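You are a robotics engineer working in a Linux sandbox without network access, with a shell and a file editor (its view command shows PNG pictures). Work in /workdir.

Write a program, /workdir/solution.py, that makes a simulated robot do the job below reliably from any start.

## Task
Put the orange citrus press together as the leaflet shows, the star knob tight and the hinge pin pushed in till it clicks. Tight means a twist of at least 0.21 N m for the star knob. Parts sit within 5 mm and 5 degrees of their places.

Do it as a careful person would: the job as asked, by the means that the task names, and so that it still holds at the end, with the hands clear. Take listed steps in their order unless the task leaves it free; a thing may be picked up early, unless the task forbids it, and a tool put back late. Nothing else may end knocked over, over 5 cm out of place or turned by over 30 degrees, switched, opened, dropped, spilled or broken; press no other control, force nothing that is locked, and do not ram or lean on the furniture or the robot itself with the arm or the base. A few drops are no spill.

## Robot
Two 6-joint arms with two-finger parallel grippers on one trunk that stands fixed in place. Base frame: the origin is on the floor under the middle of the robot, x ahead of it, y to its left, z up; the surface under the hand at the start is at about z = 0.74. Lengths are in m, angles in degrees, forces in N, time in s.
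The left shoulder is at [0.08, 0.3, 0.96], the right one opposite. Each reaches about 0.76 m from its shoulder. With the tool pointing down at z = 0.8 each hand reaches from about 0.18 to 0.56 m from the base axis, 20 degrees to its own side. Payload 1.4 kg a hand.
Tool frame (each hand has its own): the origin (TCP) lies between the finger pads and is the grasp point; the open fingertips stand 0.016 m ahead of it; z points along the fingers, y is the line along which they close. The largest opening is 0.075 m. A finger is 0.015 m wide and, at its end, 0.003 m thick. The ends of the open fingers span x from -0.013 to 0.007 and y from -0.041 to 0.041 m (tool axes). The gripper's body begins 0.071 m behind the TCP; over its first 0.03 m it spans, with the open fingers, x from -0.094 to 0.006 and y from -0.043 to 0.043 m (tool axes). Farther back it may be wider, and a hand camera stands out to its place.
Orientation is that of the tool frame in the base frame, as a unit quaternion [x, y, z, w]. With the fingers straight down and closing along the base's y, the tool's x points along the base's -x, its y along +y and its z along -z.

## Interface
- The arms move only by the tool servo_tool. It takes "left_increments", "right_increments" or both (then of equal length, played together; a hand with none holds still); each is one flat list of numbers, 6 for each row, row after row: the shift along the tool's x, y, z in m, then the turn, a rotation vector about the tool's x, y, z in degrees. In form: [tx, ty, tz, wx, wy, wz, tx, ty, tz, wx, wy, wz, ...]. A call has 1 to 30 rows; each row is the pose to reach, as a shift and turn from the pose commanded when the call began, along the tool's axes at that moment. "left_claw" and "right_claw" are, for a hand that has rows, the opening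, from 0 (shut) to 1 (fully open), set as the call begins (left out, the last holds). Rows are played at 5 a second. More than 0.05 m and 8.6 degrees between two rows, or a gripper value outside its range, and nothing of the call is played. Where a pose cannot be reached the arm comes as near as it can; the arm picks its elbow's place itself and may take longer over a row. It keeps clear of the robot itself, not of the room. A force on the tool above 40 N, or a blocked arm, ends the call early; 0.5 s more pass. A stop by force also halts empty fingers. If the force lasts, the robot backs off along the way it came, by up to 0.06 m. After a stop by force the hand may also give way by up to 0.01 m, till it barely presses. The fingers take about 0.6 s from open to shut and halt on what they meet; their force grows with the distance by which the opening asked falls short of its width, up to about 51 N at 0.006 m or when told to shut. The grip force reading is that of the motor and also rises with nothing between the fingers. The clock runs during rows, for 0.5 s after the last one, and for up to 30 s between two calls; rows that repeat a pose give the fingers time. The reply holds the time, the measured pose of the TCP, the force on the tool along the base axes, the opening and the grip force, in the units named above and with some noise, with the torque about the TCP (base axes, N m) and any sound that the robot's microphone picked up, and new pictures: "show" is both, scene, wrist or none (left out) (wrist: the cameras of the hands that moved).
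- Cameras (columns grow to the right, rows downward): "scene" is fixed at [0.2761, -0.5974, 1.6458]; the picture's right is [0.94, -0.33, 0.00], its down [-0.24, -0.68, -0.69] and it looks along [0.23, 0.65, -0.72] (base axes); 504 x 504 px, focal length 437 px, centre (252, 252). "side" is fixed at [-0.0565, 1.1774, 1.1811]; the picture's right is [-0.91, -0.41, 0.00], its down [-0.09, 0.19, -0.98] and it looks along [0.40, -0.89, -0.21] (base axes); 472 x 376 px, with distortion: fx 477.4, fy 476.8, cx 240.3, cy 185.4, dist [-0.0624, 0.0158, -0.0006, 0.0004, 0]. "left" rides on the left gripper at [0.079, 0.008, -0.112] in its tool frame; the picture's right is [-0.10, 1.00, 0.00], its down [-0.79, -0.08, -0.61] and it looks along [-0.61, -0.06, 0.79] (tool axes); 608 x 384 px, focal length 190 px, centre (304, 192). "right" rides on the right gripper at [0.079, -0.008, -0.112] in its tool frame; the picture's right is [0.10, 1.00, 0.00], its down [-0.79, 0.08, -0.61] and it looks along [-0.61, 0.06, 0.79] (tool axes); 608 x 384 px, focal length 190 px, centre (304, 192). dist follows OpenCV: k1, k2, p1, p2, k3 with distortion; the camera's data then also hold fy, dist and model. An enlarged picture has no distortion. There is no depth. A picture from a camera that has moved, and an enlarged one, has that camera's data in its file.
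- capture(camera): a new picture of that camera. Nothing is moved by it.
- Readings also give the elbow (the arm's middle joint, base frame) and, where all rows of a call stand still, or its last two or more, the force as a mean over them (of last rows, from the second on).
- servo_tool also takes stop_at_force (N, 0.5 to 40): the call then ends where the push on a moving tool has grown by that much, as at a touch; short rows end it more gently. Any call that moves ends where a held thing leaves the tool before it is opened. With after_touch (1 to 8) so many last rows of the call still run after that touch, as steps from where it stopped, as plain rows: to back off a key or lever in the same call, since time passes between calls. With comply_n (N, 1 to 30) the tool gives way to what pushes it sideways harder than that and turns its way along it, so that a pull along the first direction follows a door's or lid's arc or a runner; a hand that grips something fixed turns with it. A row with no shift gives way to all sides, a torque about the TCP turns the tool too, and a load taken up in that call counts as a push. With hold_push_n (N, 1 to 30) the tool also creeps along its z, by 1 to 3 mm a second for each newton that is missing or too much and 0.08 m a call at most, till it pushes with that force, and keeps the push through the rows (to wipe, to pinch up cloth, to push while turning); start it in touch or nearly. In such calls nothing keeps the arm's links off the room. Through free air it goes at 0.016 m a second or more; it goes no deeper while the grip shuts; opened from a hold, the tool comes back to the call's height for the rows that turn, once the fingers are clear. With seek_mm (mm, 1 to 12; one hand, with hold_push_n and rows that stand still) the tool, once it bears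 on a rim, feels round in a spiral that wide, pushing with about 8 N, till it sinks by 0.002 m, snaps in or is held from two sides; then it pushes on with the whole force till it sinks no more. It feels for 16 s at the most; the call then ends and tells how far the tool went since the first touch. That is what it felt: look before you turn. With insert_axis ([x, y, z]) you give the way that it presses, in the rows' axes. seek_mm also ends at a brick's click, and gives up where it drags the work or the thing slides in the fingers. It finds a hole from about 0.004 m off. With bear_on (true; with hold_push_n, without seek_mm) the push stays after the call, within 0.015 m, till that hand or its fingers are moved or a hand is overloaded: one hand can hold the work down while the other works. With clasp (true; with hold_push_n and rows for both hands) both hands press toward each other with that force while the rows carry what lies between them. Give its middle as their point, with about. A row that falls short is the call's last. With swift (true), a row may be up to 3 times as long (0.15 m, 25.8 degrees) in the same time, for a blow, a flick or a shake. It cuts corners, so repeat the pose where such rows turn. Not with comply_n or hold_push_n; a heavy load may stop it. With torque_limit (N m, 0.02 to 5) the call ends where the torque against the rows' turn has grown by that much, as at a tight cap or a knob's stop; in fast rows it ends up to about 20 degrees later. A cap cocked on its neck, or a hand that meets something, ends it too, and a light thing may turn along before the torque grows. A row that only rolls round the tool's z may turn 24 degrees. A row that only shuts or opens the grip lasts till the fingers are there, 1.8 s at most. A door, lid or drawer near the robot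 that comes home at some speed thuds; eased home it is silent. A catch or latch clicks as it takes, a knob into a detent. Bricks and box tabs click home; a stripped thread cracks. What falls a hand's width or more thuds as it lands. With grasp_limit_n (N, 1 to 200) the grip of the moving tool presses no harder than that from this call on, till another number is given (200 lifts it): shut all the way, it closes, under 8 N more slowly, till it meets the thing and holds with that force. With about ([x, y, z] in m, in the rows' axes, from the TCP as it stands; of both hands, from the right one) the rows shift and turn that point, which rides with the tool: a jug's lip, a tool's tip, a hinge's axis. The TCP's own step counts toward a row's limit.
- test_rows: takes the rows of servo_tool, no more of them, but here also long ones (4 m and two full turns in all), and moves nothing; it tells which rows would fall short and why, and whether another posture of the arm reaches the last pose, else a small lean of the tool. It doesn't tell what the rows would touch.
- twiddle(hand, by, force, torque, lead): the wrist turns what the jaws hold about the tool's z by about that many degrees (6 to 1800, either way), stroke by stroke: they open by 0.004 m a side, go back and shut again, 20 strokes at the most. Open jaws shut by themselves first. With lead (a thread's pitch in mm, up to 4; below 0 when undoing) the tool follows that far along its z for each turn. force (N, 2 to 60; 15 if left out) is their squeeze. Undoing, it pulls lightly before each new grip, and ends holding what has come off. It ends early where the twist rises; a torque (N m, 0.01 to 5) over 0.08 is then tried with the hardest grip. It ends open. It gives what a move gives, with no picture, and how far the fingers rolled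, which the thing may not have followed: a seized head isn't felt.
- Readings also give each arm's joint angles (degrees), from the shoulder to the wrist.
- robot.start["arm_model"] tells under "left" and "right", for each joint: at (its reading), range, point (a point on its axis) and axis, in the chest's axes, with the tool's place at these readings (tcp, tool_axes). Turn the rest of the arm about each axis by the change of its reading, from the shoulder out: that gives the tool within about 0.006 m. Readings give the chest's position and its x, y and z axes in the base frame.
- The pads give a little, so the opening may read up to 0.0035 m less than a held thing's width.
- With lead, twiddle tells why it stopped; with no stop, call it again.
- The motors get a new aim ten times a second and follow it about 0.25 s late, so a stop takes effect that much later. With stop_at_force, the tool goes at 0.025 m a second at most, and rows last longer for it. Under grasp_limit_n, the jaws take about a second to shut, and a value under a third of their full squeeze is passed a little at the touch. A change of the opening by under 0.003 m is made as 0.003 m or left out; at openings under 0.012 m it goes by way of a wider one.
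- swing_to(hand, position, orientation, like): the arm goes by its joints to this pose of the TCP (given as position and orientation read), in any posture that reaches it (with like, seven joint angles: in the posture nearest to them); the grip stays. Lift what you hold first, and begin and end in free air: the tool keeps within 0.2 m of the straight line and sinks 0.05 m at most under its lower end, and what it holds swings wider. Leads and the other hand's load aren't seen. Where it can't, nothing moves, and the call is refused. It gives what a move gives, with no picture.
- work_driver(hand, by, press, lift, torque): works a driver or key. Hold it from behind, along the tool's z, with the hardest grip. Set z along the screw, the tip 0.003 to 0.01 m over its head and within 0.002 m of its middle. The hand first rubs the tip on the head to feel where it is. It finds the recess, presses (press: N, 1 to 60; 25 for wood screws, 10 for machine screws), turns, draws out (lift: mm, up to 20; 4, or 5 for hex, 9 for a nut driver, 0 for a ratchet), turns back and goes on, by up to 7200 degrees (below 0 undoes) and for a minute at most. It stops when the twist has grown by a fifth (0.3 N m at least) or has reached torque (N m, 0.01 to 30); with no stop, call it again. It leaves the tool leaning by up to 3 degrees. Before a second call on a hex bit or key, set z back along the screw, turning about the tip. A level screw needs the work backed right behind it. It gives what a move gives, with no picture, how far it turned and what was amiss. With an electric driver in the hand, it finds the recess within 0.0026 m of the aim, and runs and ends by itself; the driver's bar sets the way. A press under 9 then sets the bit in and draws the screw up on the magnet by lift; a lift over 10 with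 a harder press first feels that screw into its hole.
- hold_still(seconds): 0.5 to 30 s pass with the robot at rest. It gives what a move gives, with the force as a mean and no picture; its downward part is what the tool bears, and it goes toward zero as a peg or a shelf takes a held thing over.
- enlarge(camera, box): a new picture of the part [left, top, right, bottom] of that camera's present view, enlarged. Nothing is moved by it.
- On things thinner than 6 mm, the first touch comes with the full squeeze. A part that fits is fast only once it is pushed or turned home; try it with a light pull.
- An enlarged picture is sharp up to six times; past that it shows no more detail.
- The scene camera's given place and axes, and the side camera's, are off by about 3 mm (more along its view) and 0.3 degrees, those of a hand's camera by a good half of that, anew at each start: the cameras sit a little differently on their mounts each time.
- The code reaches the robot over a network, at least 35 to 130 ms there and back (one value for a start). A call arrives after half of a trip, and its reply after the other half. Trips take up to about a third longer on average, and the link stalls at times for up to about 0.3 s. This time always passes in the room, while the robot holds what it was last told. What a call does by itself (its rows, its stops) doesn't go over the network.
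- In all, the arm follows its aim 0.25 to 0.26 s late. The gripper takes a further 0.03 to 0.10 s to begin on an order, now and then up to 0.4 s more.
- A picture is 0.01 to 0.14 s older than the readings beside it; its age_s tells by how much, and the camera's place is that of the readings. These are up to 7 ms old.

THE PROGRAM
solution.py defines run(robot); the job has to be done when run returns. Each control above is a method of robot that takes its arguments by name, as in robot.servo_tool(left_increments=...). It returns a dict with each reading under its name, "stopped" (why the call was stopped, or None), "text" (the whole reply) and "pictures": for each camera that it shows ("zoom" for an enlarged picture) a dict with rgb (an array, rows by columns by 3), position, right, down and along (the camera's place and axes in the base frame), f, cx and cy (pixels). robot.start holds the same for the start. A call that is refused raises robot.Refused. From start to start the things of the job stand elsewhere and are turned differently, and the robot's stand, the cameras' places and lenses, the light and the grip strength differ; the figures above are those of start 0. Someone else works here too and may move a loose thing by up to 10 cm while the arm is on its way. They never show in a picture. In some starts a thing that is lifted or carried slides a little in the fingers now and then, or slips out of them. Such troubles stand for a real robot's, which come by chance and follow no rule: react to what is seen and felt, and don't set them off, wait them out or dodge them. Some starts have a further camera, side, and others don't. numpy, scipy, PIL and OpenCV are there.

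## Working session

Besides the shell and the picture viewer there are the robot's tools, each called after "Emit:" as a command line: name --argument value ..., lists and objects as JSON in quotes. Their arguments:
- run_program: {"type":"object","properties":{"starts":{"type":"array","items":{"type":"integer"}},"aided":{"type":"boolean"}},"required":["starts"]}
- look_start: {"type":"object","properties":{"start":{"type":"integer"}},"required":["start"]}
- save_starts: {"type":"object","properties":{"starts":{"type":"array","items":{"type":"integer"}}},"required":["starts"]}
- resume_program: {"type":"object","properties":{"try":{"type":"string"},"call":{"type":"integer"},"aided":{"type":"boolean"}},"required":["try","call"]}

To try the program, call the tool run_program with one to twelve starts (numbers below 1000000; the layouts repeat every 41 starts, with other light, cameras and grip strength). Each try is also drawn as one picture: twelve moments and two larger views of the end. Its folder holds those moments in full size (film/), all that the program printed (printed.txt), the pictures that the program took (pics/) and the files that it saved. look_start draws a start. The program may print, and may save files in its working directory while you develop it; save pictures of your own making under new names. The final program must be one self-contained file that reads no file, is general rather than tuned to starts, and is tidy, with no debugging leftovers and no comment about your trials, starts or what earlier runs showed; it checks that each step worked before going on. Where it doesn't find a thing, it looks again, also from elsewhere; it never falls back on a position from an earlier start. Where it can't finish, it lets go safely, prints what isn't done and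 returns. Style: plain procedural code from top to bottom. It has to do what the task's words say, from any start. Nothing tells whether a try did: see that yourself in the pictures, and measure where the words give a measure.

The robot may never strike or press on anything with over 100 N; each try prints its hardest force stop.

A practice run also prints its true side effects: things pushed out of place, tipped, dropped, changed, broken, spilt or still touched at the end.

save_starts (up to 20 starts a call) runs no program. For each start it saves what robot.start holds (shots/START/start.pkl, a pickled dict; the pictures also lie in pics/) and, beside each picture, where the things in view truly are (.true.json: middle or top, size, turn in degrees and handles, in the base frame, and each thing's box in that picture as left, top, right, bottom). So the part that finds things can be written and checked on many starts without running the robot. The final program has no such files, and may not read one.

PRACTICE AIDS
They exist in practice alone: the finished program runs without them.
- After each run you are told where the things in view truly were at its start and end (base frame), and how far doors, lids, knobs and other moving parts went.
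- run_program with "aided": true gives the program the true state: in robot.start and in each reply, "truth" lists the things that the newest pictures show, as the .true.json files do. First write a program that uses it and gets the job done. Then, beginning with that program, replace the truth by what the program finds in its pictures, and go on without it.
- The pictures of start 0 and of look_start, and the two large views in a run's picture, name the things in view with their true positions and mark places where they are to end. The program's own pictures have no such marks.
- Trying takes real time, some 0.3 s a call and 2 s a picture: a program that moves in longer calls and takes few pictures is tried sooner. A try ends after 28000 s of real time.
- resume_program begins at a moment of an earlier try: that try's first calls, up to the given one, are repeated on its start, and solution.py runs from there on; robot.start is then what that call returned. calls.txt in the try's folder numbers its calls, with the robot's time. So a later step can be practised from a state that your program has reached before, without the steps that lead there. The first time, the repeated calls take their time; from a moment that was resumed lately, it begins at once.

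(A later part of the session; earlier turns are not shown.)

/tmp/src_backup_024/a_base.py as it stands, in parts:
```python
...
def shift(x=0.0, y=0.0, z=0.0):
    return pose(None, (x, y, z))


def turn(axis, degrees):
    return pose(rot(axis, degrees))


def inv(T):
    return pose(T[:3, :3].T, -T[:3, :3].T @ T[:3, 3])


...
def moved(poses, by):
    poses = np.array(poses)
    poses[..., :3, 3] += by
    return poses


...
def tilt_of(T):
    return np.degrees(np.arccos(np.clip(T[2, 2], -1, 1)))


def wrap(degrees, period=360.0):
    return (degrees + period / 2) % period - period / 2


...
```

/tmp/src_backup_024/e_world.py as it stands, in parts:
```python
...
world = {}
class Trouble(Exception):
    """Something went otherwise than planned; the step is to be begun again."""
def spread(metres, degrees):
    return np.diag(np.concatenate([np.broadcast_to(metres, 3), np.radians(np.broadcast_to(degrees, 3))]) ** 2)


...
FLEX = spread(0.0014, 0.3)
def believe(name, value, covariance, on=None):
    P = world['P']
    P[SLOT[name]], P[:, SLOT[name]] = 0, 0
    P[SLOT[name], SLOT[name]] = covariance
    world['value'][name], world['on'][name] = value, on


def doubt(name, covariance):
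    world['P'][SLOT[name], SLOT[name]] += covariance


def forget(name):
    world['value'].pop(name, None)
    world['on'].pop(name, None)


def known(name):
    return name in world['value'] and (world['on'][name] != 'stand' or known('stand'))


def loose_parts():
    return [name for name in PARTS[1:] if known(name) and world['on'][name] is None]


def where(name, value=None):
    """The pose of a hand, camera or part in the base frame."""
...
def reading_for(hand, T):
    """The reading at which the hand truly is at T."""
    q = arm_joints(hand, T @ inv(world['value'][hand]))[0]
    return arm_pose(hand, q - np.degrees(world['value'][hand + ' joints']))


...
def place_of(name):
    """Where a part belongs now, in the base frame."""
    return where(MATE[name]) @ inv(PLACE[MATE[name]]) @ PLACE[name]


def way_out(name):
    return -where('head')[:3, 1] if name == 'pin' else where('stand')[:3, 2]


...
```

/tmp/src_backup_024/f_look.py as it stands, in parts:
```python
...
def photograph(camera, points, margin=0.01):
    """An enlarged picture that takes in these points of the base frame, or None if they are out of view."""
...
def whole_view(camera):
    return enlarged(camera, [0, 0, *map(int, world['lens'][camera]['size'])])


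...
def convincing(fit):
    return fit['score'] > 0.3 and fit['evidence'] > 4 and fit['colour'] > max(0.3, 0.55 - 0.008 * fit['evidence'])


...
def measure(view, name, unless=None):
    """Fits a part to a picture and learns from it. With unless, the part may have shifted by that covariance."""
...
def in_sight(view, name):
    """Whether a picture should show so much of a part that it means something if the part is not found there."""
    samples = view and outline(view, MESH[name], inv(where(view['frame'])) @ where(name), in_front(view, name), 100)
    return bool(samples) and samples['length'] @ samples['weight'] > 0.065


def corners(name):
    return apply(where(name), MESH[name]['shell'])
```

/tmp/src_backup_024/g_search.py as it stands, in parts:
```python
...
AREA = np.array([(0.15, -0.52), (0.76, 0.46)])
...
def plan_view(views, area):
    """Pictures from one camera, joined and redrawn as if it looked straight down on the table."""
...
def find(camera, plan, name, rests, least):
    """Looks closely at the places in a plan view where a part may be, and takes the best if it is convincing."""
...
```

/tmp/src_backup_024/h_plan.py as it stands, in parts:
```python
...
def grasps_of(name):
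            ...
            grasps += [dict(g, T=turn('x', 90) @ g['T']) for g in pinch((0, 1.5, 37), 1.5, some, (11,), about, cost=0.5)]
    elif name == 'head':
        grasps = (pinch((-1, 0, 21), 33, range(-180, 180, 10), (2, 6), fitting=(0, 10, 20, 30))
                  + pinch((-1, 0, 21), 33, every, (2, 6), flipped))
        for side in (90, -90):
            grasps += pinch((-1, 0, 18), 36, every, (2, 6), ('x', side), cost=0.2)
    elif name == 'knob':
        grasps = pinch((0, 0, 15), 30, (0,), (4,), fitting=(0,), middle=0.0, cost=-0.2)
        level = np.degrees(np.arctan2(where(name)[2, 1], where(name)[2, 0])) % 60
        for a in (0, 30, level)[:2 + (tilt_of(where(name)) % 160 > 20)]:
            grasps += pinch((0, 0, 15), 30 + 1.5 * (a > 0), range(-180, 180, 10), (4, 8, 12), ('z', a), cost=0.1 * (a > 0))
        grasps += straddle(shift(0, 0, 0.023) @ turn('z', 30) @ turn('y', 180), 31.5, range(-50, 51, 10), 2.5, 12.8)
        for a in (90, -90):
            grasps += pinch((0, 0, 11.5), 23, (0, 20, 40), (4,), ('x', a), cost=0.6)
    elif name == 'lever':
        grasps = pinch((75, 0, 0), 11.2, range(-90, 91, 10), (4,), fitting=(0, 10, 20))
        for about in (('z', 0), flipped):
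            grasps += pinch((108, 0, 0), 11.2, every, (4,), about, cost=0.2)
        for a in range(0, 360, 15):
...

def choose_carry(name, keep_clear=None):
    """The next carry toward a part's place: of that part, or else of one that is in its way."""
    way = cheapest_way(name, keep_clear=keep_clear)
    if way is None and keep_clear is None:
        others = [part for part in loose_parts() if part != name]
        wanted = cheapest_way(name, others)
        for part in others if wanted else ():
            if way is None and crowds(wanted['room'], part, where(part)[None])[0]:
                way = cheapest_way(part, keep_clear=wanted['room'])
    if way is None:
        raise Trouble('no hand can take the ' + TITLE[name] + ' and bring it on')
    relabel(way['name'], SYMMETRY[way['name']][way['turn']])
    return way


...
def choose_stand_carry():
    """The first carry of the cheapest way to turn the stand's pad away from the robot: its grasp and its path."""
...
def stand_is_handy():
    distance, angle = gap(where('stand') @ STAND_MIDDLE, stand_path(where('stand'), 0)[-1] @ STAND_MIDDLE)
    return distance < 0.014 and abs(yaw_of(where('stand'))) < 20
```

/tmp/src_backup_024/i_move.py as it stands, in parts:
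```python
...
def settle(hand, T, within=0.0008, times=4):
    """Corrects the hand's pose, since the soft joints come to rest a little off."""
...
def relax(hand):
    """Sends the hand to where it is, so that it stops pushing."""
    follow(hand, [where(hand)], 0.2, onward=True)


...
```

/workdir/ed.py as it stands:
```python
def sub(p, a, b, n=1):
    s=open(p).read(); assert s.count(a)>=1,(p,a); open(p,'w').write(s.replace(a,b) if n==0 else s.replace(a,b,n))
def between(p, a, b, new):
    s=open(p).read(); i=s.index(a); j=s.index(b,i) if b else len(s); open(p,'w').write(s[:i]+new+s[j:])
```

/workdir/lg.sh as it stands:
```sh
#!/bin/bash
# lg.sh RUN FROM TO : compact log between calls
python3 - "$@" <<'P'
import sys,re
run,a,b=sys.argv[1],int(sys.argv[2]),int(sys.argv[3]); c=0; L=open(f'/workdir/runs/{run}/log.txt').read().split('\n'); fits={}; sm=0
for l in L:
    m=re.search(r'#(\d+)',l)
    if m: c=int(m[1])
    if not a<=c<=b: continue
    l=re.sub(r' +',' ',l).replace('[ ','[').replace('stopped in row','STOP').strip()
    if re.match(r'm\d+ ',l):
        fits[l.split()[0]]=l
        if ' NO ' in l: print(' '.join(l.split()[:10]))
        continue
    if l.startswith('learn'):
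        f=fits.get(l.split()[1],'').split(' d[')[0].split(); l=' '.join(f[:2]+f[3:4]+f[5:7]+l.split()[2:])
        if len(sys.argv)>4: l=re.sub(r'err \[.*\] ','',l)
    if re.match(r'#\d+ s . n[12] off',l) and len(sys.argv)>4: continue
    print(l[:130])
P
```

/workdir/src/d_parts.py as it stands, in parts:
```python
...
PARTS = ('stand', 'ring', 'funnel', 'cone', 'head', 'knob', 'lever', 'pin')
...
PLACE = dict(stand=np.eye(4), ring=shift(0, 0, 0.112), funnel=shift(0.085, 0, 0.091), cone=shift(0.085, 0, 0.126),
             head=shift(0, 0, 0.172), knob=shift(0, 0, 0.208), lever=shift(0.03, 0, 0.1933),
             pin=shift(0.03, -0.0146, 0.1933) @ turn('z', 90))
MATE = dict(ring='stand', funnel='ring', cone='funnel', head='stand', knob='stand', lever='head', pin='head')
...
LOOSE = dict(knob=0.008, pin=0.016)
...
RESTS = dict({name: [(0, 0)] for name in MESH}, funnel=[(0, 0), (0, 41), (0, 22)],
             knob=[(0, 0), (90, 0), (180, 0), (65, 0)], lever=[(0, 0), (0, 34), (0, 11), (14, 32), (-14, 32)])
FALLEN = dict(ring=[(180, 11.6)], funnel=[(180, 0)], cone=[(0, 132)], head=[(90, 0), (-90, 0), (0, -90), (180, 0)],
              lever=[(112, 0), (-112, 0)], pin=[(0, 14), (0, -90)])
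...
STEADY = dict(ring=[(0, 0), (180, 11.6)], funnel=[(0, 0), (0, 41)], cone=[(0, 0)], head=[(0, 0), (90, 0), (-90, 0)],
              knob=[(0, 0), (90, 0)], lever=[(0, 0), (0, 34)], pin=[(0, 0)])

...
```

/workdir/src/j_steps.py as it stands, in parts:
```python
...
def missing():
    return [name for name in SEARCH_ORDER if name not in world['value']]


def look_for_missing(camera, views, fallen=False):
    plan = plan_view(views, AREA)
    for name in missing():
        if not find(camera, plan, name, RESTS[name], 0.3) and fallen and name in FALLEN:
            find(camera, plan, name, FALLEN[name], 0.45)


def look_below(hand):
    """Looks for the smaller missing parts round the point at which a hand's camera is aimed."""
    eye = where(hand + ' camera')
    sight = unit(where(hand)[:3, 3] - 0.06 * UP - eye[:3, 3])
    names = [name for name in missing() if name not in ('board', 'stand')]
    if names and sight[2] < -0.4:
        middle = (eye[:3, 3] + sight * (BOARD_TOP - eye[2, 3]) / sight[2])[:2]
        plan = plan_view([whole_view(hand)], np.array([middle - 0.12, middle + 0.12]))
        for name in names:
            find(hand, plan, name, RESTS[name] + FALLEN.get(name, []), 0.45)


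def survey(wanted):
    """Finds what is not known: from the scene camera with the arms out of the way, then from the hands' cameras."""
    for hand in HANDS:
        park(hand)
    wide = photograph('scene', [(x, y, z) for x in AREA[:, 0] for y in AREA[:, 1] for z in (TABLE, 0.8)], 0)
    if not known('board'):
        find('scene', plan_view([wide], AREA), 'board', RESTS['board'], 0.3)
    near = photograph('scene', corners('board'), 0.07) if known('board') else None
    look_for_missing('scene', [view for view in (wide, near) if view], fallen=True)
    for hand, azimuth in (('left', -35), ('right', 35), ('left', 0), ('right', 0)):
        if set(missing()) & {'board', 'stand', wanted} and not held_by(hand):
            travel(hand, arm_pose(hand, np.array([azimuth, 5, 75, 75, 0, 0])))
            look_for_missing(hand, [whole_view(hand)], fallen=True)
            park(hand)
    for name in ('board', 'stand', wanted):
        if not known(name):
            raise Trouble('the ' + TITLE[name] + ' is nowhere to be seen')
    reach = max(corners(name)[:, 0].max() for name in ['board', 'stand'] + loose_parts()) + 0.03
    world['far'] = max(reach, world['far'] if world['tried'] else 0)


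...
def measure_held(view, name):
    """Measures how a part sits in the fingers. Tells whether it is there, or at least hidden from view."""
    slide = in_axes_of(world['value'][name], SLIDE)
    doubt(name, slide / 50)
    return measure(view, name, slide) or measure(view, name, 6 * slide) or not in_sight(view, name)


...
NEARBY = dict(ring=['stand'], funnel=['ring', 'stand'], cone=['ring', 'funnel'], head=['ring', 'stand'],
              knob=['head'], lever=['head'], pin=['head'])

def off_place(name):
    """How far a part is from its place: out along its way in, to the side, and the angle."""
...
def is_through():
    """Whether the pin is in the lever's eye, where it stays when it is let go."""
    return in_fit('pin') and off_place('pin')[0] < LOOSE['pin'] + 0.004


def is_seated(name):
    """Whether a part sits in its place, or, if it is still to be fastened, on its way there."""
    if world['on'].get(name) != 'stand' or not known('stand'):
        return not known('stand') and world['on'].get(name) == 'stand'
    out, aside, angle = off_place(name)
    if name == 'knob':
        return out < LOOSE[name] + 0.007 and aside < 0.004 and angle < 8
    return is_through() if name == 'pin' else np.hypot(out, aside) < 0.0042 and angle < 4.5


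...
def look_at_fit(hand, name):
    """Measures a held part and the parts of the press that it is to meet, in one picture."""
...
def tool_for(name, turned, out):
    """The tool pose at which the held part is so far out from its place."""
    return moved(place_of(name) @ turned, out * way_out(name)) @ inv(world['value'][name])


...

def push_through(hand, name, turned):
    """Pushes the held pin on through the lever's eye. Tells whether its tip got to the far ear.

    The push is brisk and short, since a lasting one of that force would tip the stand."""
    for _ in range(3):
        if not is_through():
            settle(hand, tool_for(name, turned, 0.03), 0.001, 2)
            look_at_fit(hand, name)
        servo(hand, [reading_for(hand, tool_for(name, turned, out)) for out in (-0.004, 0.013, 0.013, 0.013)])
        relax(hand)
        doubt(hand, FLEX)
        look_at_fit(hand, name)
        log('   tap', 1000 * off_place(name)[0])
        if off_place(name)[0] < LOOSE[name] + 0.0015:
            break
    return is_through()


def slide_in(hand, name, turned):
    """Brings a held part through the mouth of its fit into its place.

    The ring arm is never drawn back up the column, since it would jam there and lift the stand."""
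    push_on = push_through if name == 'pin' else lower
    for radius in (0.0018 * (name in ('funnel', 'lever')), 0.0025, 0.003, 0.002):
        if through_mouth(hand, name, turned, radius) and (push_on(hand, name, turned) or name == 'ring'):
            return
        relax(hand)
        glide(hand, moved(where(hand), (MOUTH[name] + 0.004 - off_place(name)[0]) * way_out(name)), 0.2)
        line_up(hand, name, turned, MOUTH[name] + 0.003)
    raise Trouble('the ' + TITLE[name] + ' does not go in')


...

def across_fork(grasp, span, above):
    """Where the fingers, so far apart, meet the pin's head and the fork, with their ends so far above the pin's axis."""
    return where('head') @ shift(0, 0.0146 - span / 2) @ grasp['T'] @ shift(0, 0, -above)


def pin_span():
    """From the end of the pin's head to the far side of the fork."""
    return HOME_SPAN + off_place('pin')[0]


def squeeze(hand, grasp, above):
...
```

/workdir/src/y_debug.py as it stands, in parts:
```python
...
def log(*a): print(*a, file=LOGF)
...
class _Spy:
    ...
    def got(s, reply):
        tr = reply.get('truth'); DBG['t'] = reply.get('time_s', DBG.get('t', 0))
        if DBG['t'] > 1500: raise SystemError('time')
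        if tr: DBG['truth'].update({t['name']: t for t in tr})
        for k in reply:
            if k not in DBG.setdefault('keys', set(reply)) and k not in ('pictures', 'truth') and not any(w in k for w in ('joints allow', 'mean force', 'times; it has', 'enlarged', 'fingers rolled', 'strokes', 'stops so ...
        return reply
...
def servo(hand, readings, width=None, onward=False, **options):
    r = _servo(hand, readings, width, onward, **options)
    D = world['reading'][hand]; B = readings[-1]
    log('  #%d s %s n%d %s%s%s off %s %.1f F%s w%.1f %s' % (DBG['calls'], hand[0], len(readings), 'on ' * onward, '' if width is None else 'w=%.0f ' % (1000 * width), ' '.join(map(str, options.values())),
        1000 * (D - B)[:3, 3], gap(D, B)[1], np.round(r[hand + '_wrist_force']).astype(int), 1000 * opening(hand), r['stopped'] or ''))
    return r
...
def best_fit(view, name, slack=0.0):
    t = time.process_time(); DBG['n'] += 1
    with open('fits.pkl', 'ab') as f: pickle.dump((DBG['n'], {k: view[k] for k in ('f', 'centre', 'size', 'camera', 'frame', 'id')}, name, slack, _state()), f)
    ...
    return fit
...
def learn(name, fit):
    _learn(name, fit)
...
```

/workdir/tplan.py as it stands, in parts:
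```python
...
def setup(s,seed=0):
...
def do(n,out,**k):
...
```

View /tmp/m.png

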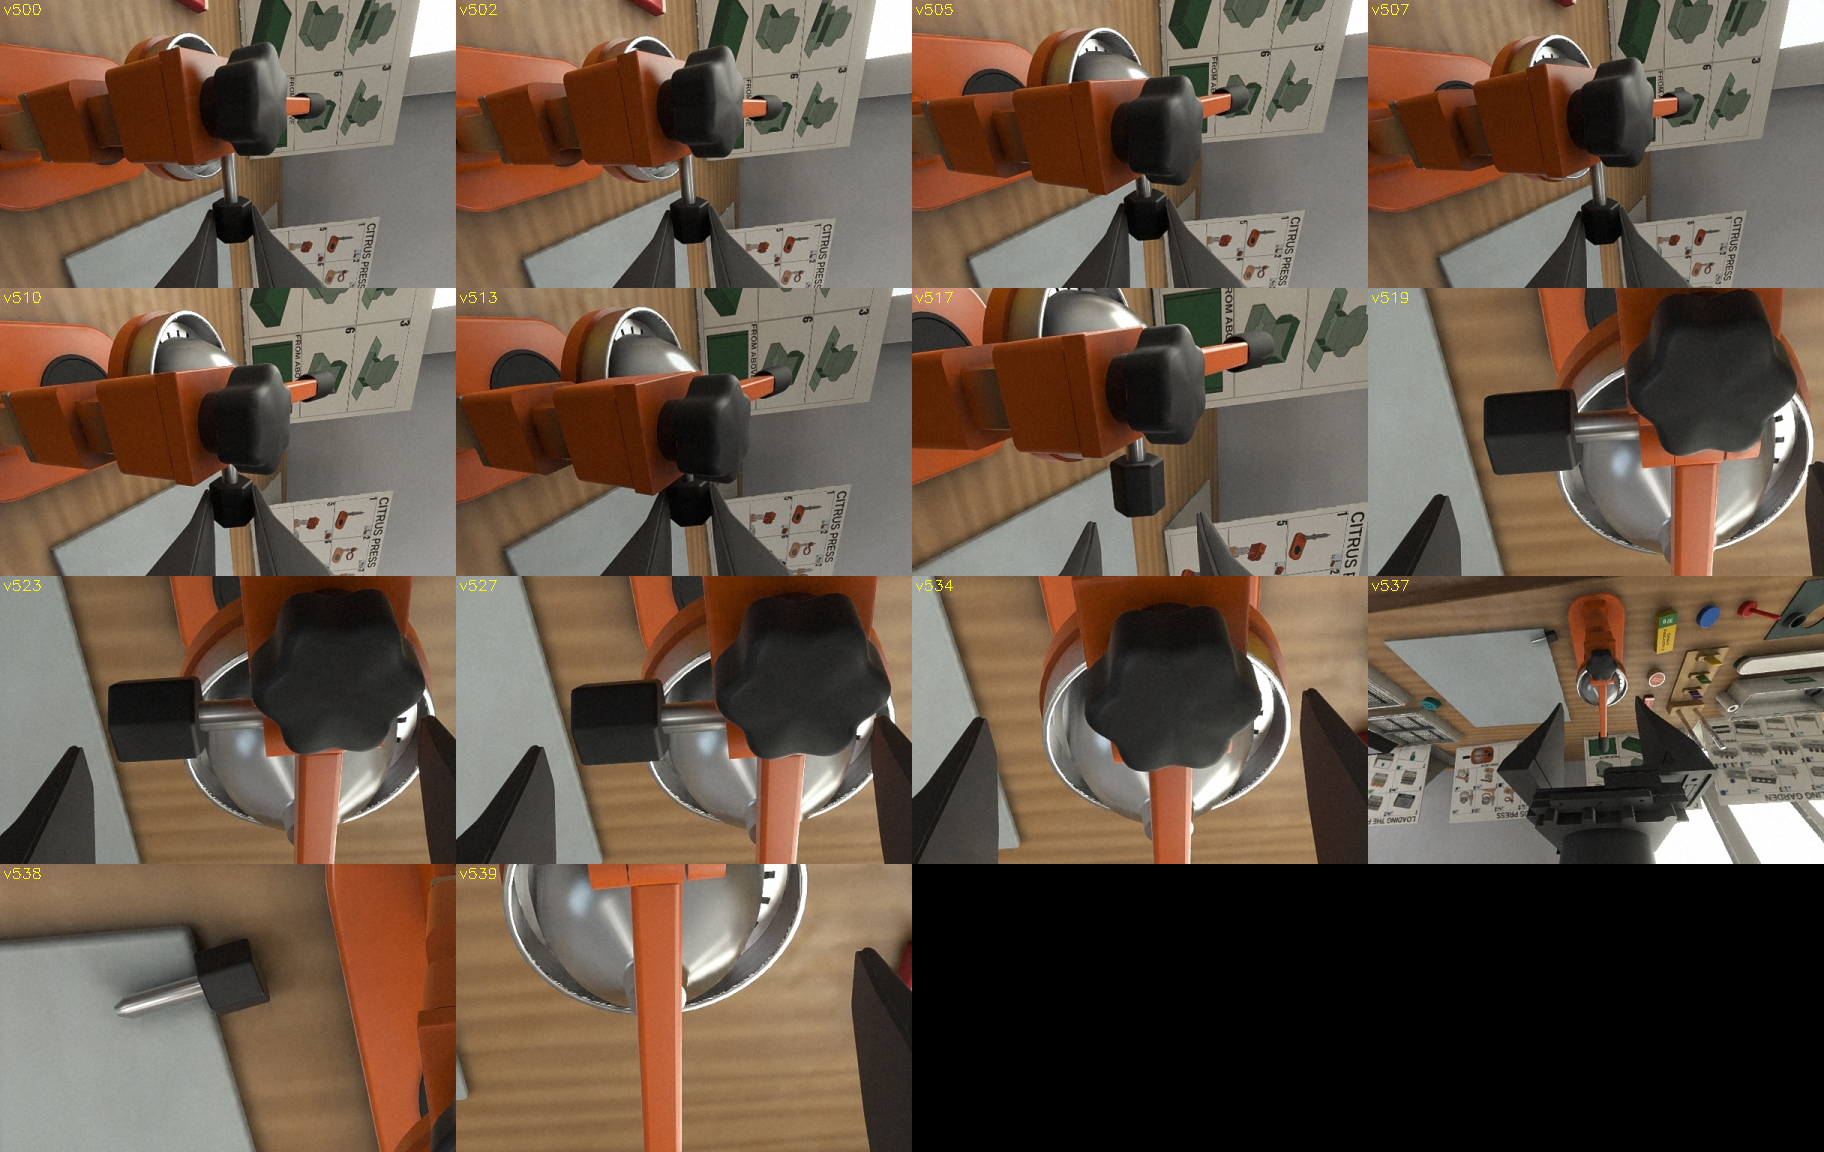

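```bash
cd /workdir && for d in runs/025_*; do grep -q squeeze $d/log.txt && { echo $d; grep -B8 "^   squeeze" $d/log.txt | grep "on w=\|EXTRA" | grep -v "w=75" | sed 's/  */ /g; s/ s l n3 on//' | tr '\n' '|'; echo; }; done; ./lg.sh 025_start37 414 429 q; ./lg.sh 025_start34 503 566 q | grep -v "^#.*n[123] "
```

```text
runs/025_start12
 #530 w=64 off [ 0.1 0.6 -0.6] 0.3 F[ 1 -1 2] w64.1 | #531 w=55 off [-0.2 0. -0.2] 0.6 F[ 3 -1 6] w55.4 | #532 w=0 off [-1.6 7.5 -0.7] 2.0 F[3 3 4] w28.8 | EXTRA heard thud| #629 w=64 off [ 0.1 0. -0.6] 0.3 F[-2 -1 -1] w65.2 | #630 w=55 off [-0.1 -0.2 -0.7] 0.4 F[ 3 -1 2] w56.2 | EXTRA heard snap| #631 w=0 off [-0.3 0.3 -0.7] 0.4 F[ 0 -1 3] w50.0 |
runs/025_start14
 #435 w=64 off [0.5 0.2 0.2] 0.2 F[ 4 -1 1] w65.1 | #436 w=55 off [ 0.3 -0.2 0.3] 0.3 F[-2 -1 -2] w56.2 | EXTRA heard snap| #437 w=0 off [ 0.1 -0.3 0.3] 0.1 F[0 2 1] w50.3 |
runs/025_start16
 #592 w=64 off [-0.2 -0.2 -1.2] 0.2 F[ 3 -1 1] w65.5 | #593 w=55 off [ 0.4 0.3 -0.7] 0.2 F[ 3 -1 0] w56.4 | EXTRA heard snap| #594 w=0 off [ 0.1 0.3 -0.7] 0.4 F[0 1 2] w50.2 |
runs/025_start2
 #520 w=64 off [ 0.3 0.4 -0.1] 0.5 F[3 0 0] w65.2 | #521 w=55 off [ 0.6 0.7 -0.1] 0.8 F[ 3 -1 3] w56.3 | EXTRA heard snap| #522 w=0 off [ 0.5 1. -0. ] 0.8 F[2 0 1] w50.1 |
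runs/025_start34
 #615 w=64 off [ 0.1 0.5 -0.3] 0.0 F[4 0 4] w65.8 | #616 w=55 off [ 0. 0.8 -0.1] 0.6 F[ 2 -1 3] w55.9 | EXTRA heard snap| #617 w=0 off [-0. 0.6 0.1] 0.3 F[0 2 2] w50.2 |
runs/025_start35
 #503 w=64 off [-0.2 1. -1. ] 0.4 F[ 0 -1 1] w65.3 | #504 w=55 off [ 0.1 0.9 -1.4] 0.7 F[ 2 -2 2] w56.4 | EXTRA heard snap| #505 w=0 off [-0.4 1.7 -0.7] 0.5 F[ 2 -2 3] w50.4 |
runs/025_start37
 #441 w=64 off [-0.2 0.2 -0.5] 0.3 F[-2 1 1] w65.4 | #442 w=55 off [-0.3 0.4 -0.7] 0.1 F[ 2 -3 5] w56.4 | EXTRA heard snap| #443 w=0 off [-0.6 -0. -0.3] 0.2 F[2 0 4] w50.5 |
runs/025_start5
 #419 w=64 off [-1.2 0.1 -1.1] 0.3 F[0 1 2] w65.5 | #420 w=55 off [-1.1 0.7 -1.3] 0.4 F[-3 0 1] w55.4 | EXTRA heard snap| #421 w=0 off [-1.2 0.6 -1. ] 0.4 F[-3 1 -1] w50.4 |
runs/025_start7
 #476 w=64 off [ 0.2 0.9 -0.3] 0.1 F[1 0 4] w66.0 | #477 w=55 off [-0.2 1.3 -0.6] 0.5 F[ 3 -2 2] w56.3 | EXTRA heard snap| #478 w=0 off [-0.1 1.6 -0.4] 0.5 F[ 2 -2 2] w50.2 |
slide_in(left pin .) #414
#415 s l n7 14 off [-0.2 -0.7 0.3] 0.5 F[1 -4 0] w21.4
m310 #416 pin sc0.57 ev8 off 28.2 0.7 0.4
m312 #416 head sc0.69 ev15 off 0.4 0.2 1.1
push_through(left pin .) #416
m313 #418 pin sc0.57 ev9 off 29.2 0.5 0.4
m315 #418 head sc0.71 ev14 off 0.4 0.2 1.1
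#419 s l n4 off [0.8 -2.3 -0.2] 1.4 F[0 2 -1] w21.4
#420 s l n3 on off [0.2 0.4 0.2] 0.3 F[0 -4 0] w21.4
m316 #421 l pin NO sc0.72 ev3 su1 co1.00 len27
m317 #421 l pin~ NO sc0.71 ev2 su2 co1.00 len33
m318 #421 l pin NO sc0.72 ev3 su1 co1.00 len27
m319 #421 pin~ sc0.72 ev4 off 17.9 3.1 11.5
m320 #421 head sc0.66 ev16 off 0.4 0.2 1.1
tap 18.755339341861905
TROUBLE row 1 steps farther than a row can; nothing moved
recover() #422
leave(left pin) #422
#423 s l n1 on off [0.2 0. 0.4] 0.7 F[0 -5 1] w21.4
#424 s l n3 on w=33 200 off [0.5 0.5 0.7] 0.6 F[1 -3 0] w33.2
#425 s l n6 off [0.1 -0.9 -1.3] 0.6 F[0 1 -2] w33.2
m321 #426 head sc0.73 ev14 off 0.4 0.2 1.1
m322 #426 pin sc0.72 ev12 off 16.5 0.9 0.1
#427 s l n3 on w=33 200 off [-0.1 -0.7 -0.8] 0.5 F[1 -1 -1] w33.2
#428 s l n6 off [-0.3 -0.1 -1. ] 0.2 F[0 0 -2] w33.2
look_below(left) #428
next_step() #428
click_pin() #428
#429 s l n16 w=75 off [0.3 1.3 1.8] 0.5 F[2 -1 1] w74.7
slide_in(left pin .) #503
#504 s l n7 14 off [0.4 0.4 0.8] 0.7 F[-1 -1 -1] w21.3
m371 #505 pin sc0.60 ev9 off 28.3 0.3 0.5
m373 #505 head sc0.67 ev15 off 0.3 0.2 0.9
push_through(left pin .) #505
m374 #508 pin sc0.55 ev8 off 30.0 0.5 0.3
m376 #508 head sc0.65 ev10 off 0.3 0.2 0.9
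#509 s l n4 off [2.3 -5.9 -0.6] 1.4 F[1 2 0] w21.3
m377 #511 pin sc0.71 ev5 off 20.0 2.7 1.0
m379 #511 head sc0.70 ev17 off 0.3 0.2 0.9
tap 20.141442193605165
m380 #513 pin sc0.60 ev9 off 30.2 0.6 0.4
m382 #513 head sc0.72 ev15 off 0.3 0.2 0.9
#514 s l n4 off [1.6 -4.2 -0.1] 1.4 F[3 3 -1] w21.3
m383 #516 l pin NO sc0.62 ev2 su2 co1.00 len35
m384 #516 l pin~ NO sc0.69 ev3 su3 co1.00 len43
m385 #516 l pin NO sc0.62 ev2 su2 co1.00 len35
m386 #516 pin~ sc0.73 ev5 off 20.3 1.8 13.4
m387 #516 head sc0.59 ev15 off 0.3 0.2 0.9
tap 20.57546227934956
#517 s l n9 off [-0. 7.5 0.2] 2.5 F[-1 0 -3] w21.3
m388 #519 pin sc0.94 ev4 off 23.8 1.6 0.9
m390 #519 l head NO sc0.15 ev-2 su2 co0.98 len180
m391 #519 head sc0.50 ev15 off 0.3 0.2 0.9
#520 s l n4 off [1. -6.8 -0.6] 2.2 F[0 5 -4] w21.3
#521 s l n4 on off [-0.1 -2. -0.9] 0.8 F[-4 1 -1] w21.3
m392 #522 l pin NO sc0.00 ev-0 su0 co0.00 len0
m393 #522 l pin~ NO sc0.00 ev-0 su0 co0.00 len0
m394 #522 l pin NO sc0.00 ev-0 su0 co0.00 len0
m395 #522 l pin~ NO sc0.00 ev-0 su0 co0.00 len0
m396 #522 head sc0.49 ev14 off 0.3 0.2 0.9
tap 23.354310093484454
#524 s l n4 off [0.6 -5.8 0.9] 1.8 F[-1 2 -1] w21.3
line_up(left pin . 0.04) #524
m397 #525 l pin NO sc0.63 ev1 su3 co1.00 len40
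m398 #525 l pin~ NO sc0.67 ev4 su1 co0.93 len38
m399 #525 l pin NO sc0.63 ev1 su3 co1.00 len40
m400 #525 pin~ sc0.68 ev5 off 45.1 0.3 13.9
m401 #525 head sc0.56 ev18 off 0.3 0.2 0.9
#526 s l n9 off [1.7 -1.8 1.4] 0.8 F[0 4 0] w21.3
m402 #530 pin sc0.64 ev9 off 39.2 0.8 1.6
m404 #530 head sc0.58 ev12 off 0.3 0.2 0.9
m405 #533 pin sc0.65 ev11 off 39.9 1.0 0.7
m407 #533 head sc0.67 ev16 off 0.3 0.3 0.9
m408 #536 pin sc0.65 ev12 off 40.4 0.9 0.2
m410 #536 head sc0.66 ev16 off 0.3 0.3 0.9
wiggle_in(left pin . 0.039 0.0295 0.0025) #538
#539 s l n30 16 off [0.6 -1.3 0.2] 0.6 F[2 -1 -3] w21.3
#540 s l n30 on 16 off [1. -3.9 1.2] 1.4 F[-2 -1 -2] w21.3
m411 #541 pin sc0.67 ev9 off 34.3 1.1 0.8
m413 #541 head sc0.57 ev11 off 0.3 0.3 0.9
line_up(left pin . 0.04) #543
m414 #544 pin sc0.65 ev11 off 42.2 1.4 1.4
m416 #544 head sc0.62 ev8 off 0.3 0.3 0.9
m417 #546 pin sc0.65 ev11 off 40.3 0.7 0.3
m419 #546 head sc0.66 ev14 off 0.3 0.3 0.9
wiggle_in(left pin . 0.039 0.0295 0.003) #546
#547 s l n30 16 off [0.7 -1.1 1.2] 0.4 F[2 0 -3] w21.3
#548 s l n30 on 16 off [1.3 -3.9 0.7] 1.4 F[1 -3 0] w21.3
m420 #549 pin sc0.72 ev9 off 33.6 0.7 1.8
m422 #549 head sc0.58 ev12 off 0.3 0.3 0.9
line_up(left pin . 0.04) #551
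m423 #552 pin sc0.65 ev10 off 40.1 0.8 1.6
m425 #552 head sc0.61 ev14 off 0.3 0.3 0.9
m426 #555 pin sc0.64 ev11 off 40.5 0.1 0.1
m428 #555 head sc0.68 ev17 off 0.3 0.3 0.9
wiggle_in(left pin . 0.039 0.0295 0.002) #555
#556 s l n30 16 off [0.9 -1.3 -0.3] 0.2 F[2 0 -2] w21.3
#557 s l n30 on 16 off [0.7 -4.1 0.6] 1.0 F[3 -3 -2] w21.3
m429 #558 pin sc0.68 ev9 off 33.7 0.4 0.7
m431 #558 head sc0.61 ev12 off 0.3 0.3 0.9
line_up(left pin . 0.04) #560
m432 #561 pin sc0.67 ev11 off 39.9 0.5 0.8
m434 #561 head sc0.61 ev12 off 0.3 0.3 0.9
TROUBLE the hinge pin does not go in
recover() #564
find_in_hand(left pin) #566
```

```bash
cd /workdir && for s in 12 34 14 16 35 2 7; do echo "== $s"; awk '/^slide_in\(.* funnel/,/^next_step/' runs/025_start$s/log.txt | grep -v "^  m" | grep -v "s . n[12] " | awk '/learn/{ if (!seen++) print $0; next } {seen=0; print}' | sed 's/  */ /g; s/learn m[0-9]* err \[[^]]*\]//; s/wiggle_in(.*0.0045/~/; s/#[0-9]* s [lr] //; s/ w[0-9.]* *$//; s/stopped in row/STOP/' | cut -c1-60 | tr '\n' '|' | cut -c1-1500; echo; done
```

```text
== 12
slide_in(right funnel .) #123|~ 0.0018) #123| n30 16 off [0.2 0.4 3. ] 0.3 F[-2 -2 0]| n30 on 16 off [0.1 1. 4.9] 0.3 F[-1 -2 2]|  off 9.2 1.0 0.6|line_up(right funnel . 0.015) #128|  off 14.7 3.0 0.9|~ 0.0025) #143| n30 16 off [0.3 1.9 5.7] 0.8 F[-5 -6 -2]| n30 on 16 off [0.1 3. 5.9] 1.1 F[-4 -6 -2]|  off 10.4 4.0 1.1|line_up(right funnel . 0.015) #148|  off 14.2 4.9 1.3|~ 0.003) #160| n30 16 off [0.9 1.1 3.4] 0.6 F[3 3 1]| n30 on 16 off [1.2 3. 5.6] 1.2 F[-2 -2 2]|  off 9.1 4.3 1.1|line_up(right funnel . 0.015) #165|  off 15.1 6.9 1.6| n3 off [-0.2 0.2 -0.6] 0.9 F[1 1 0]|  off 14.0 1.5 0.3|~ 0.002) #173| n30 16 off [-0.1 0.2 2.4] 0.3 F[0 0 0]| n30 on 16 off [-0.8 -0.3 -0.7] 0.2 F[2 2 0]|  off 2.4 1.3 0.5|leave(right funnel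) #178| n3 on w=15 200 off [-0.4 0.6 1.6] 0.3 F[-1 -1 0]| n6 off [ 1.9 0.4 -0.4] 0.2 F[4 5 0]|  off 1.8 0.8 1.2|next_step() #182|

== 34
slide_in(right funnel .) #160|~ 0.0018) #160| n30 16 off [0.6 0.3 4.6] 0.3 F[ 0 -1 0]| n30 on 16 off [0.8 1.3 5.7] 0.8 F[1 1 2]|  off 10.4 2.4 0.9|line_up(right funnel . 0.015) #165|  off 15.2 3.9 1.2|~ 0.0025) #176| n30 16 off [1.4 0.6 4.2] 0.4 F[ 0 1 -1]| n30 on 16 off [0.8 2.5 6. ] 0.9 F[2 1 3]|  off 10.6 3.7 1.0|line_up(right funnel . 0.015) #181|  off 14.2 5.2 1.2|~ 0.003) #190| n30 16 off [1.3 0.6 3. ] 0.6 F[ 1 -1 0]| n30 on 16 off [-0.2 1.2 1.4] 0.3 F[-2 -2 0]|  off 5.1 0.5 0.1| n3 14 off [-0.7 0.7 2.5] 0.4 F[2 3 3]|  off 1.2 0.9 0.3|leave(right funnel) #195| n3 on w=15 200 off [-0.9 -0.2 -0.9] 0.3 F[2 4 0]| n6 off [1.5 2.7 1. ] 0.9 F[3 4 0]|  off 1.9 0.4 1.5|next_step() #199|

== 14
slide_in(right funnel .) #147|~ 0.0018) #147| n30 16 off [0.9 2.2 0.4] 0.4 F[-1 -3 0]| n30 on 16 off [1.3 2. 2.4] 0.6 F[-2 -3 4]|  off 9.4 2.7 2.8|line_up(right funnel . 0.015) #152|  off 12.0 6.2 2.6| n3 off [0. 0.7 1.6] 0.7 F[-1 -2 -2]|  off 13.9 0.5 0.5|~ 0.0025) #158| n30 16 off [ 1. -0.5 1.3] 0.2 F[-1 -3 0]| n30 on 16 off [-0.1 -0.6 -0.7] 0.4 F[ 1 2 -1]|  off 3.2 1.2 0.4| n3 14 off [1.2 0.4 1.9] 0.1 F[-3 -4 -2]|  off 1.0 1.0 0.2|leave(right funnel) #163| n3 on w=14 200 off [0.2 0.4 1.5] 0.1 F[-1 -2 0]| n6 off [ 1.6 2.6 -1. ] 0.7 F[3 4 0]|  off 0.8 0.4 0.9|next_step() #167|

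== 16
slide_in(right funnel .) #208|~ 0.0018) #208| n30 16 off [1. 2. 2.3] 0.7 F[1 0 1]| n30 on 16 off [1.3 4.2 5.3] 1.1 F[-1 -1 4]|  off 10.7 4.7 2.0|line_up(right funnel . 0.015) #213|  off 13.8 7.2 2.5| n3 off [-0.6 -0.1 -1.1] 0.5 F[ 2 2 -3]|  off 13.7 0.7 0.1|~ 0.0025) #220| n30 16 off [-0.4 0.2 2.4] 0.5 F[1 0 1]| n30 on 16 off [-1.4 0.4 2.6] 0.4 F[1 1 0]|  off 6.1 1.2 0.2| n4 14 off [0.1 0.9 2.2] 0.3 F[0 1 3]|  off 0.9 1.4 0.2|leave(right funnel) #225| n3 on w=14 200 off [ 0.2 -0.6 0.6] 0.1 F[0 0 1]| n6 off [1. 3.1 0.2] 1.1 F[ 4 4 -1]|  off 0.7 0.2 1.2|next_step() #229|

== 35
slide_in(right funnel .) #167|~ 0.0018) #167| n30 16 off [0.3 0. 2.9] 0.2 F[-3 -4 -1]| n30 on 16 off [2.6 2.9 6.4] 0.9 F[-1 -1 3]|  off 11.9 6.0 1.0| n3 on off [1. 2.4 4.4] 0.3 F[-3 -3 0]|line_up(right funnel . 0.015) #172|  off 16.8 10.1 1.3|~ 0.0025) #178| n30 16 off [-1.1 -0.8 1.3] 0.6 F[0 0 0]| n30 on 16 off [-0.6 0. 2.2] 0.4 F[0 0 1]|  off 7.6 0.3 0.1| n5 14 off [-0.6 -0.9 0.7] 0.3 F[ 0 -1 1]|  off 0.7 0.6 0.5|leave(right funnel) #183| n3 on w=14 200 off [-0.1 -0. 1. ] 0.3 F[0 0 1]| n6 off [ 1.2 1.9 -0.7] 0.7 F[ 3 3 -2]|  off 1.2 1.2 1.4|next_step() #187|

== 2
slide_in(right funnel .) #167|~ 0.0018) #167| n30 16 off [0.2 0.6 2.8] 0.6 F[-2 -5 -1]| n30 on 16 off [0.6 2.4 4.5] 1.1 F[2 2 0]|  off 10.0 4.4 0.9|line_up(right funnel . 0.015) #172|  off 14.8 7.4 1.7|~ 0.0025) #186| n30 16 off [-0.2 1. 3. ] 0.4 F[0 0 0]| n30 on 16 off [-0.2 0.4 1.9] 0.4 F[1 1 0]|  off 7.3 1.8 0.5| n5 14 off [-0.4 -0.2 1.4] 0.3 F[0 2 2]|  off 1.4 0.8 0.5|leave(right funnel) #191| n3 on w=14 200 off [-0.7 0.6 0.8] 0.2 F[-1 -3 0]| n6 off [-0.4 0.5 -2. ] 0.5 F[3 4 0]|  off 2.2 0.3 1.2|next_step() #195|

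== 7
slide_in(right funnel .) #180|~ 0.0018) #180| n30 16 off [ 0.3 -0.5 3.1] 0.3 F[-1 -2 1]| n30 on 16 off [ 0.3 -1. 2.5] 0.3 F[1 1 0]|  off 8.0 1.4 0.0| n3 off [-0.3 -0.3 -1.5] 0.3 F[ 1 0 -3]|line_up(right funnel . 0.015) #185|  off 14.9 1.7 0.1|~ 0.0025) #189| n30 16 off [ 0.2 -1. -0.1] 0.5 F[ 0 -2 2]| n30 on 16 off [-0.6 -1.7 -1.7] 0.7 F[0 2 0]|  off 3.0 2.0 0.8| n3 14 off [ 1. -0.7 0.9] 0.4 F[0 2 3]|  off 1.0 0.7 0.4|leave(right funnel) #194| n3 on w=15 200 off [1.1 0.2 0.3] 0.3 F[-2 -2 -2]| n6 off [ 1.1 3.3 -0.3] 0.9 F[2 4 1]|  off 0.8 0.3 1.1|next_step() #198|
```

```bash
cd /workdir && for d in runs/0[12]*; do [ -f $d/log.txt ] && awk -v d=$d '/^take|^bring|^click_pin|^put_down|^screw_down/{last=$0} /^TROUBLE/{print d, last, "=>", $0}' $d/log.txt; done | sed 's/runs.//; s/ #[0-9]* =>/ =>/; s/TROUBLE //; s/ lean[0-9]* w[0-9]*//' | grep "^02[0-9]\|^01[89]" | grep -v "nowhere\|no hand" | awk '{k=$0; sub(/^[^ ]* /,"",k); gsub(/left|right/,"",k); c[k]++; s[k]=s[k]" "$1} END{for(k in c) print c[k], k, s[k]}' | sort -rn | cut -c1-200
```

```text
13 take( knob) => the star knob is not where it was  021_start12 021_start12 021_start12 021_start12 021_start31 021_start31 021_start35 021_start5 021_start5 021_start5 021_start5 025_start12 025_sta
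5 put_down( lever . .) => the lever is not where it was  025_start16 025_start3 025_start3 025_start3 025_start3
4 take( pin) => the hinge pin is not where it was  021_start14 021_start14 021_start14 021_start14
4 bring( pin .) => the hinge pin is not in the fingers as it was  021_start10 021_start31 021_start31 021_start31
3 take( stand) => the stand is not where it was  021_start10 021_start14 025_start14
3 bring( pin .) => the hinge pin does not go in  021_start31 021_start31 025_start34
3 bring( lever .) => the stand is not where it was  021_start1 021_start1 021_start31
2 take( ring) => the ring arm is not where it was  025_start35 025_start5
2 click_pin() => the hinge pin is not where it was  022_start10 025_start12
1 take( knob) => the star knob lies otherwise than it seemed  025_start35
1 take( funnel) => the funnel is not where it was  025_start3
1 take( cone) => the reamer cone is not where it was  025_start16
1 put_down( lever . .) => the  arm was stopped on its way  021_start22
1 put_down( knob . .) => the star knob is not where it was  021_start31
1 click_pin() => the hinge pin does not click  022_start10
1 bring( ring .) => the stand is not where it was  021_start3
1 bring( ring .) => the ring arm is not where it was  025_start11
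1 bring( pin .) => row 1 steps farther than a row can; nothing moved  025_start37
1 bring( funnel .) => the funnel does not go in  021_start22
1 bring( cone .) => the reamer cone is not in the fingers as it was  025_start35
```

```bash
cd /workdir && python3 - <<'E'
from ed import sub, between
J='src/j_steps.py'; H='src/h_plan.py'; D='src/d_parts.py'; G='src/g_search.py'
sub(D, "lever=[(0, 0), (0, 34)], pin=[(0, 0)])", "lever=[(0, 0)], pin=[(0, 0)])")
sub(H, """        level = np.degrees(np.arctan2(where(name)[2, 1], where(name)[2, 0])) % 60
        for a in (0, 30, level)[:2 + (tilt_of(where(name)) % 160 > 20)]:
""", """        for a in (0, 30):
""")
sub(H, '''def choose_carry(name, keep_clear=None):
    """The next carry toward a part's place: of that part, or else of one that is in its way."""
''', '''def level_knob():
    """A knob on its side rests on two of its lobes, which tells more of how it is rolled than a picture does."""
    if 'knob' in loose_parts() and 45 < tilt_of(where('knob')) < 135:
        T = where('knob')
        world['value']['knob'] = T @ turn('z', wrap(np.degrees(np.arctan2(T[2, 1], T[2, 0])) - 30, 60))


def choose_carry(name, keep_clear=None):
    """The next carry toward a part's place: of that part, or else of one that is in its way."""
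    level_knob()
''')
sub(H, """    if way is None:
        raise Trouble('no hand""", """    if way is None:
        forget(name)
        raise Trouble('no hand""")
sub(J, "return measure(view, name, slide) or measure(view, name, 6 * slide) or not in_sight(view, name)",
       "return measure(view, name, slide) or not in_sight(view, name) or measure(view, name, 6 * slide)")
sub(J, "lever=['head'], pin=['head'])", "lever=['head'], pin=['head', 'knob'])")
between(J, "def push_through(", "def slide_in(", '''def push_through(hand, name, turned):
    """Pushes the held pin on through the lever's eye. Tells whether its tip got to the far ear.

    The push is brisk and short, since a lasting one of that force would tip the stand."""
    for beyond in (0.005, 0.007, 0.008):
        if off_place(name)[0] > 0.021:
            settle(hand, tool_for(name, turned, 0.03), 0.001, 2)
            look_at_fit(hand, name)
        home = moved(where(hand), -off_place(name)[0] * way_out(name))
        servo(hand, [reading_for(hand, moved(home, out * way_out(name))) for out in (-beyond, 0.013, 0.013, 0.013)])
        relax(hand)
        doubt(hand, FLEX)
        look_at_fit(hand, name)
        log('   tap', 1000 * off_place(name)[0])
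        if off_place(name)[0] < LOOSE[name] + 0.002:
            break
    return is_through()


''')
between(J, "def across_fork(", "def pin_span(", '''def across_fork(grasp, span, above):
    """Where the fingers, so far apart, meet the pin's head and the fork.

    The far one ends so far above the pin's axis; the hand is tilted so that the near one reaches down to it."""
    far_end = shift(0.03, 0.0146, 0.0213 + above)
    level = shift(0, 0.0146 - span / 2) @ grasp['T'] @ shift(0, 0, -above)
    return where('head') @ far_end @ turn('x', 5) @ inv(far_end) @ level


''')
sub(J, '''def look_for_missing(camera, views, fallen=False):
    plan = plan_view(views, AREA)
    for name in missing():
        if not find(camera, plan, name, RESTS[name], 0.3) and fallen and name in FALLEN:
            find(camera, plan, name, FALLEN[name], 0.45)
''', '''def find_in_press(camera, name):
    """Looks whether a missing part that has been handled sits in the press, where it may have slid home by itself."""
    if name in MATE and name in [tried[0] for tried in world['tried']] and known('stand') and in_press(MATE[name]):
        believe(name, PLACE[name], spread(0.001, 1.5), 'stand')
        world['value'][name] = inv(where('stand')) @ moved(place_of(name), LOOSE.get(name, 0) / 2 * way_out(name))
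        view = photograph(camera, corners(name), 0.025)
        fit = best_fit(view, name, spread(0.005, (4, 4, 12))) if view else None
        if fit and convincing(fit) and fit['score'] > 0.45:
            learn(name, fit)
        else:
            forget(name)
    return known(name)


def look_for_missing(camera, views):
    plan = plan_view(views, AREA)
    for name in missing():
        if not find_in_press(camera, name) and not find(camera, plan, name, RESTS[name], 0.3) and name in FALLEN:
            find(camera, plan, name, FALLEN[name], 0.45)
''')
sub(J, "    names = [name for name in missing() if name not in ('board', 'stand')]\n", "    names = [name for name in missing() if name in MATE and not find_in_press(hand, name)]\n")
sub(J, "if view], fallen=True)", "if view])")
sub(J, "[whole_view(hand)], fallen=True)", "[whole_view(hand)])")
sub('src/e_world.py', '''def loose_parts():''', '''def in_press(name):
    return name == 'stand' or world['on'].get(name) == 'stand'


def loose_parts():''')
sub(J, """    if world['on'].get(name) != 'stand' or not known('stand'):
        return not known('stand') and world['on'].get(name) == 'stand'
""", """    if not in_press(name) or not known('stand'):
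        return in_press(name)
""")
E
cat > tplan2.py <<'E'
from tplan import *
for s in map(int,sys.argv[2:]):
    if not setup(s): print(s,'skip'); continue
    out=[]; t=time.time(); want=sys.argv[1].split(',')
    try:
      for k in range(8):
        if stand_is_handy(): break
        g,path=choose_stand_carry(); world['value']['stand']=path[-1]
      for n in PARTS[1:]:
        for k in range(9):
            if n not in want or do(n,out): break
        believe(n,PLACE[n],spread(.001,1),'stand')
    except Trouble as e: out.append('!!! '+str(e))
    print(s,len(out),' '.join(out),'%.0fs'%(time.time()-t),flush=True)
E
(OMP_NUM_THREADS=1 python3 tplan2.py lever,knob $(seq 0 2 39) > /tmp/p0.txt 2>&1 &  OMP_NUM_THREADS=1 python3 tplan2.py lever,knob $(seq 1 2 39) > /tmp/p1.txt 2>&1; wait); sort -n /tmp/p0.txt /tmp/p1.txt
```

```text
0 skip
1 3 knob(l l0 2.7) lever(l l50 5.5 15s) lever(l l20 1.5) 15s
2 3 knob(r l10 5.2 18s) knob(l l0 1.8) lever(l l10 2.9) 19s
3 4 knob(r l0 5.4 12s) knob(l l0 2.3) lever(r l45 7.0 12s) lever(l l20 2.8) 26s
4 4 knob(r l0 5.2 12s) knob(l l0 2.2) lever(r l45 6.2 14s) lever(l l20 2.0) 28s
5 2 knob(l l0 1.7) lever(l l0 2.6) 1s
6 3 knob(l l0 2.1) lever(l l50 5.4 14s) lever(l l20 1.4) 16s
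7 2 knob(l l0 2.2) lever(l l20 1.9) 1s
8 3 knob(l l0 1.8) lever(r l45 5.4 16s) lever(l l20 1.2) 17s
9 4 knob(r l0 5.1 20s) knob(l l0 1.7) lever(r l15 4.9) lever(l l20 1.4) 25s
10 4 knob(r l0 4.7) knob(l l0 1.7) lever(l l50 5.3 16s) lever(l l20 1.5) 22s
11 4 knob(r l0 5.1 14s) knob(l l0 1.8) lever(r l60 5.7 16s) lever(l l20 1.3) 30s
12 4 knob(l l70 8.0 14s) knob(l l0 1.9) lever(r l47 5.7 13s) lever(l l20 1.3) 28s
13 4 knob(r l0 4.7) knob(l l0 1.7) lever(l l50 5.6 14s) lever(l l20 1.5) 20s
14 2 knob(l l0 1.8) lever(l l20 1.5) 1s
15 skip
16 3 knob(l l0 2.1) lever(l l33 6.7 14s) lever(l l20 1.4) 15s
17 2 knob(l l0 2.3) lever(l l20 1.4) 1s
18 3 knob(l l0 2.0) lever(l l50 5.5 14s) lever(l l20 1.5) 15s
19 3 knob(r l0 5.1 16s) knob(l l0 1.8) lever(l l20 2.9) 17s
20 4 knob(r l0 5.1 12s) knob(l l0 1.9) lever(l l45 6.2 13s) lever(l l20 1.5) 26s
21 3 knob(l l0 2.1) lever(r l30 5.0 16s) lever(l l20 1.2) 17s
22 4 knob(r l0 5.6 17s) knob(l l0 1.7) lever(r l47 5.5 14s) lever(l l20 1.3) 33s
23 5 knob(r l120 22.0 19s) knob(r l60 7.2 21s) knob(l l0 1.9) lever(r l15 4.9) lever(l l20 1.2) 45s
24 4 knob(r l0 4.9) knob(l l0 1.7) lever(r l15 5.1 15s) lever(l l20 1.3) 21s
25 4 knob(r l0 4.9) knob(l l0 1.9) lever(r l30 6.1 14s) lever(l l20 1.5) 20s
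26 3 knob(l l0 2.1) lever(l l60 5.6 14s) lever(l l20 1.3) 15s
27 4 knob(r l0 5.1 15s) knob(l l0 1.9) lever(r l47 5.7 13s) lever(l l20 1.4) 29s
28 4 knob(r l0 5.2 16s) knob(l l0 1.9) lever(r l61 6.2 15s) lever(l l20 1.7) 32s
29 3 knob(l l0 2.0) lever(r l45 6.4 15s) lever(l l20 1.5) 16s
30 4 knob(r l0 5.0 12s) knob(l l0 1.9) lever(r l47 5.7 13s) lever(l l20 1.4) 27s
31 5 knob(l l150 11.9 12s) knob(r l60 7.0 13s) knob(l l0 1.8) lever(l l45 6.1 14s) lever(l l20 1.4) 40s
32 skip
33 4 knob(r l0 5.2 11s) knob(l l0 2.1) lever(r l47 5.9 12s) lever(l l20 1.6) 24s
34 4 knob(r l60 7.0 20s) knob(l l0 1.7) lever(r l45 5.8 14s) lever(l l20 1.3) 35s
35 5 knob(r l120 12.3 15s) knob(r l60 7.2 16s) knob(l l0 2.0) lever(r l10 4.9 16s) lever(l l20 1.3) 49s
36 4 knob(r l0 5.4 11s) knob(l l0 2.0) lever(r l47 5.9 12s) lever(l l20 1.5) 24s
37 4 knob(r l0 5.0 13s) knob(l l0 2.0) lever(r l45 6.0 14s) lever(l l20 1.5) 28s
38 3 knob(l l0 2.1) lever(l l40 5.0) lever(l l20 1.5) 4s
39 skip
```

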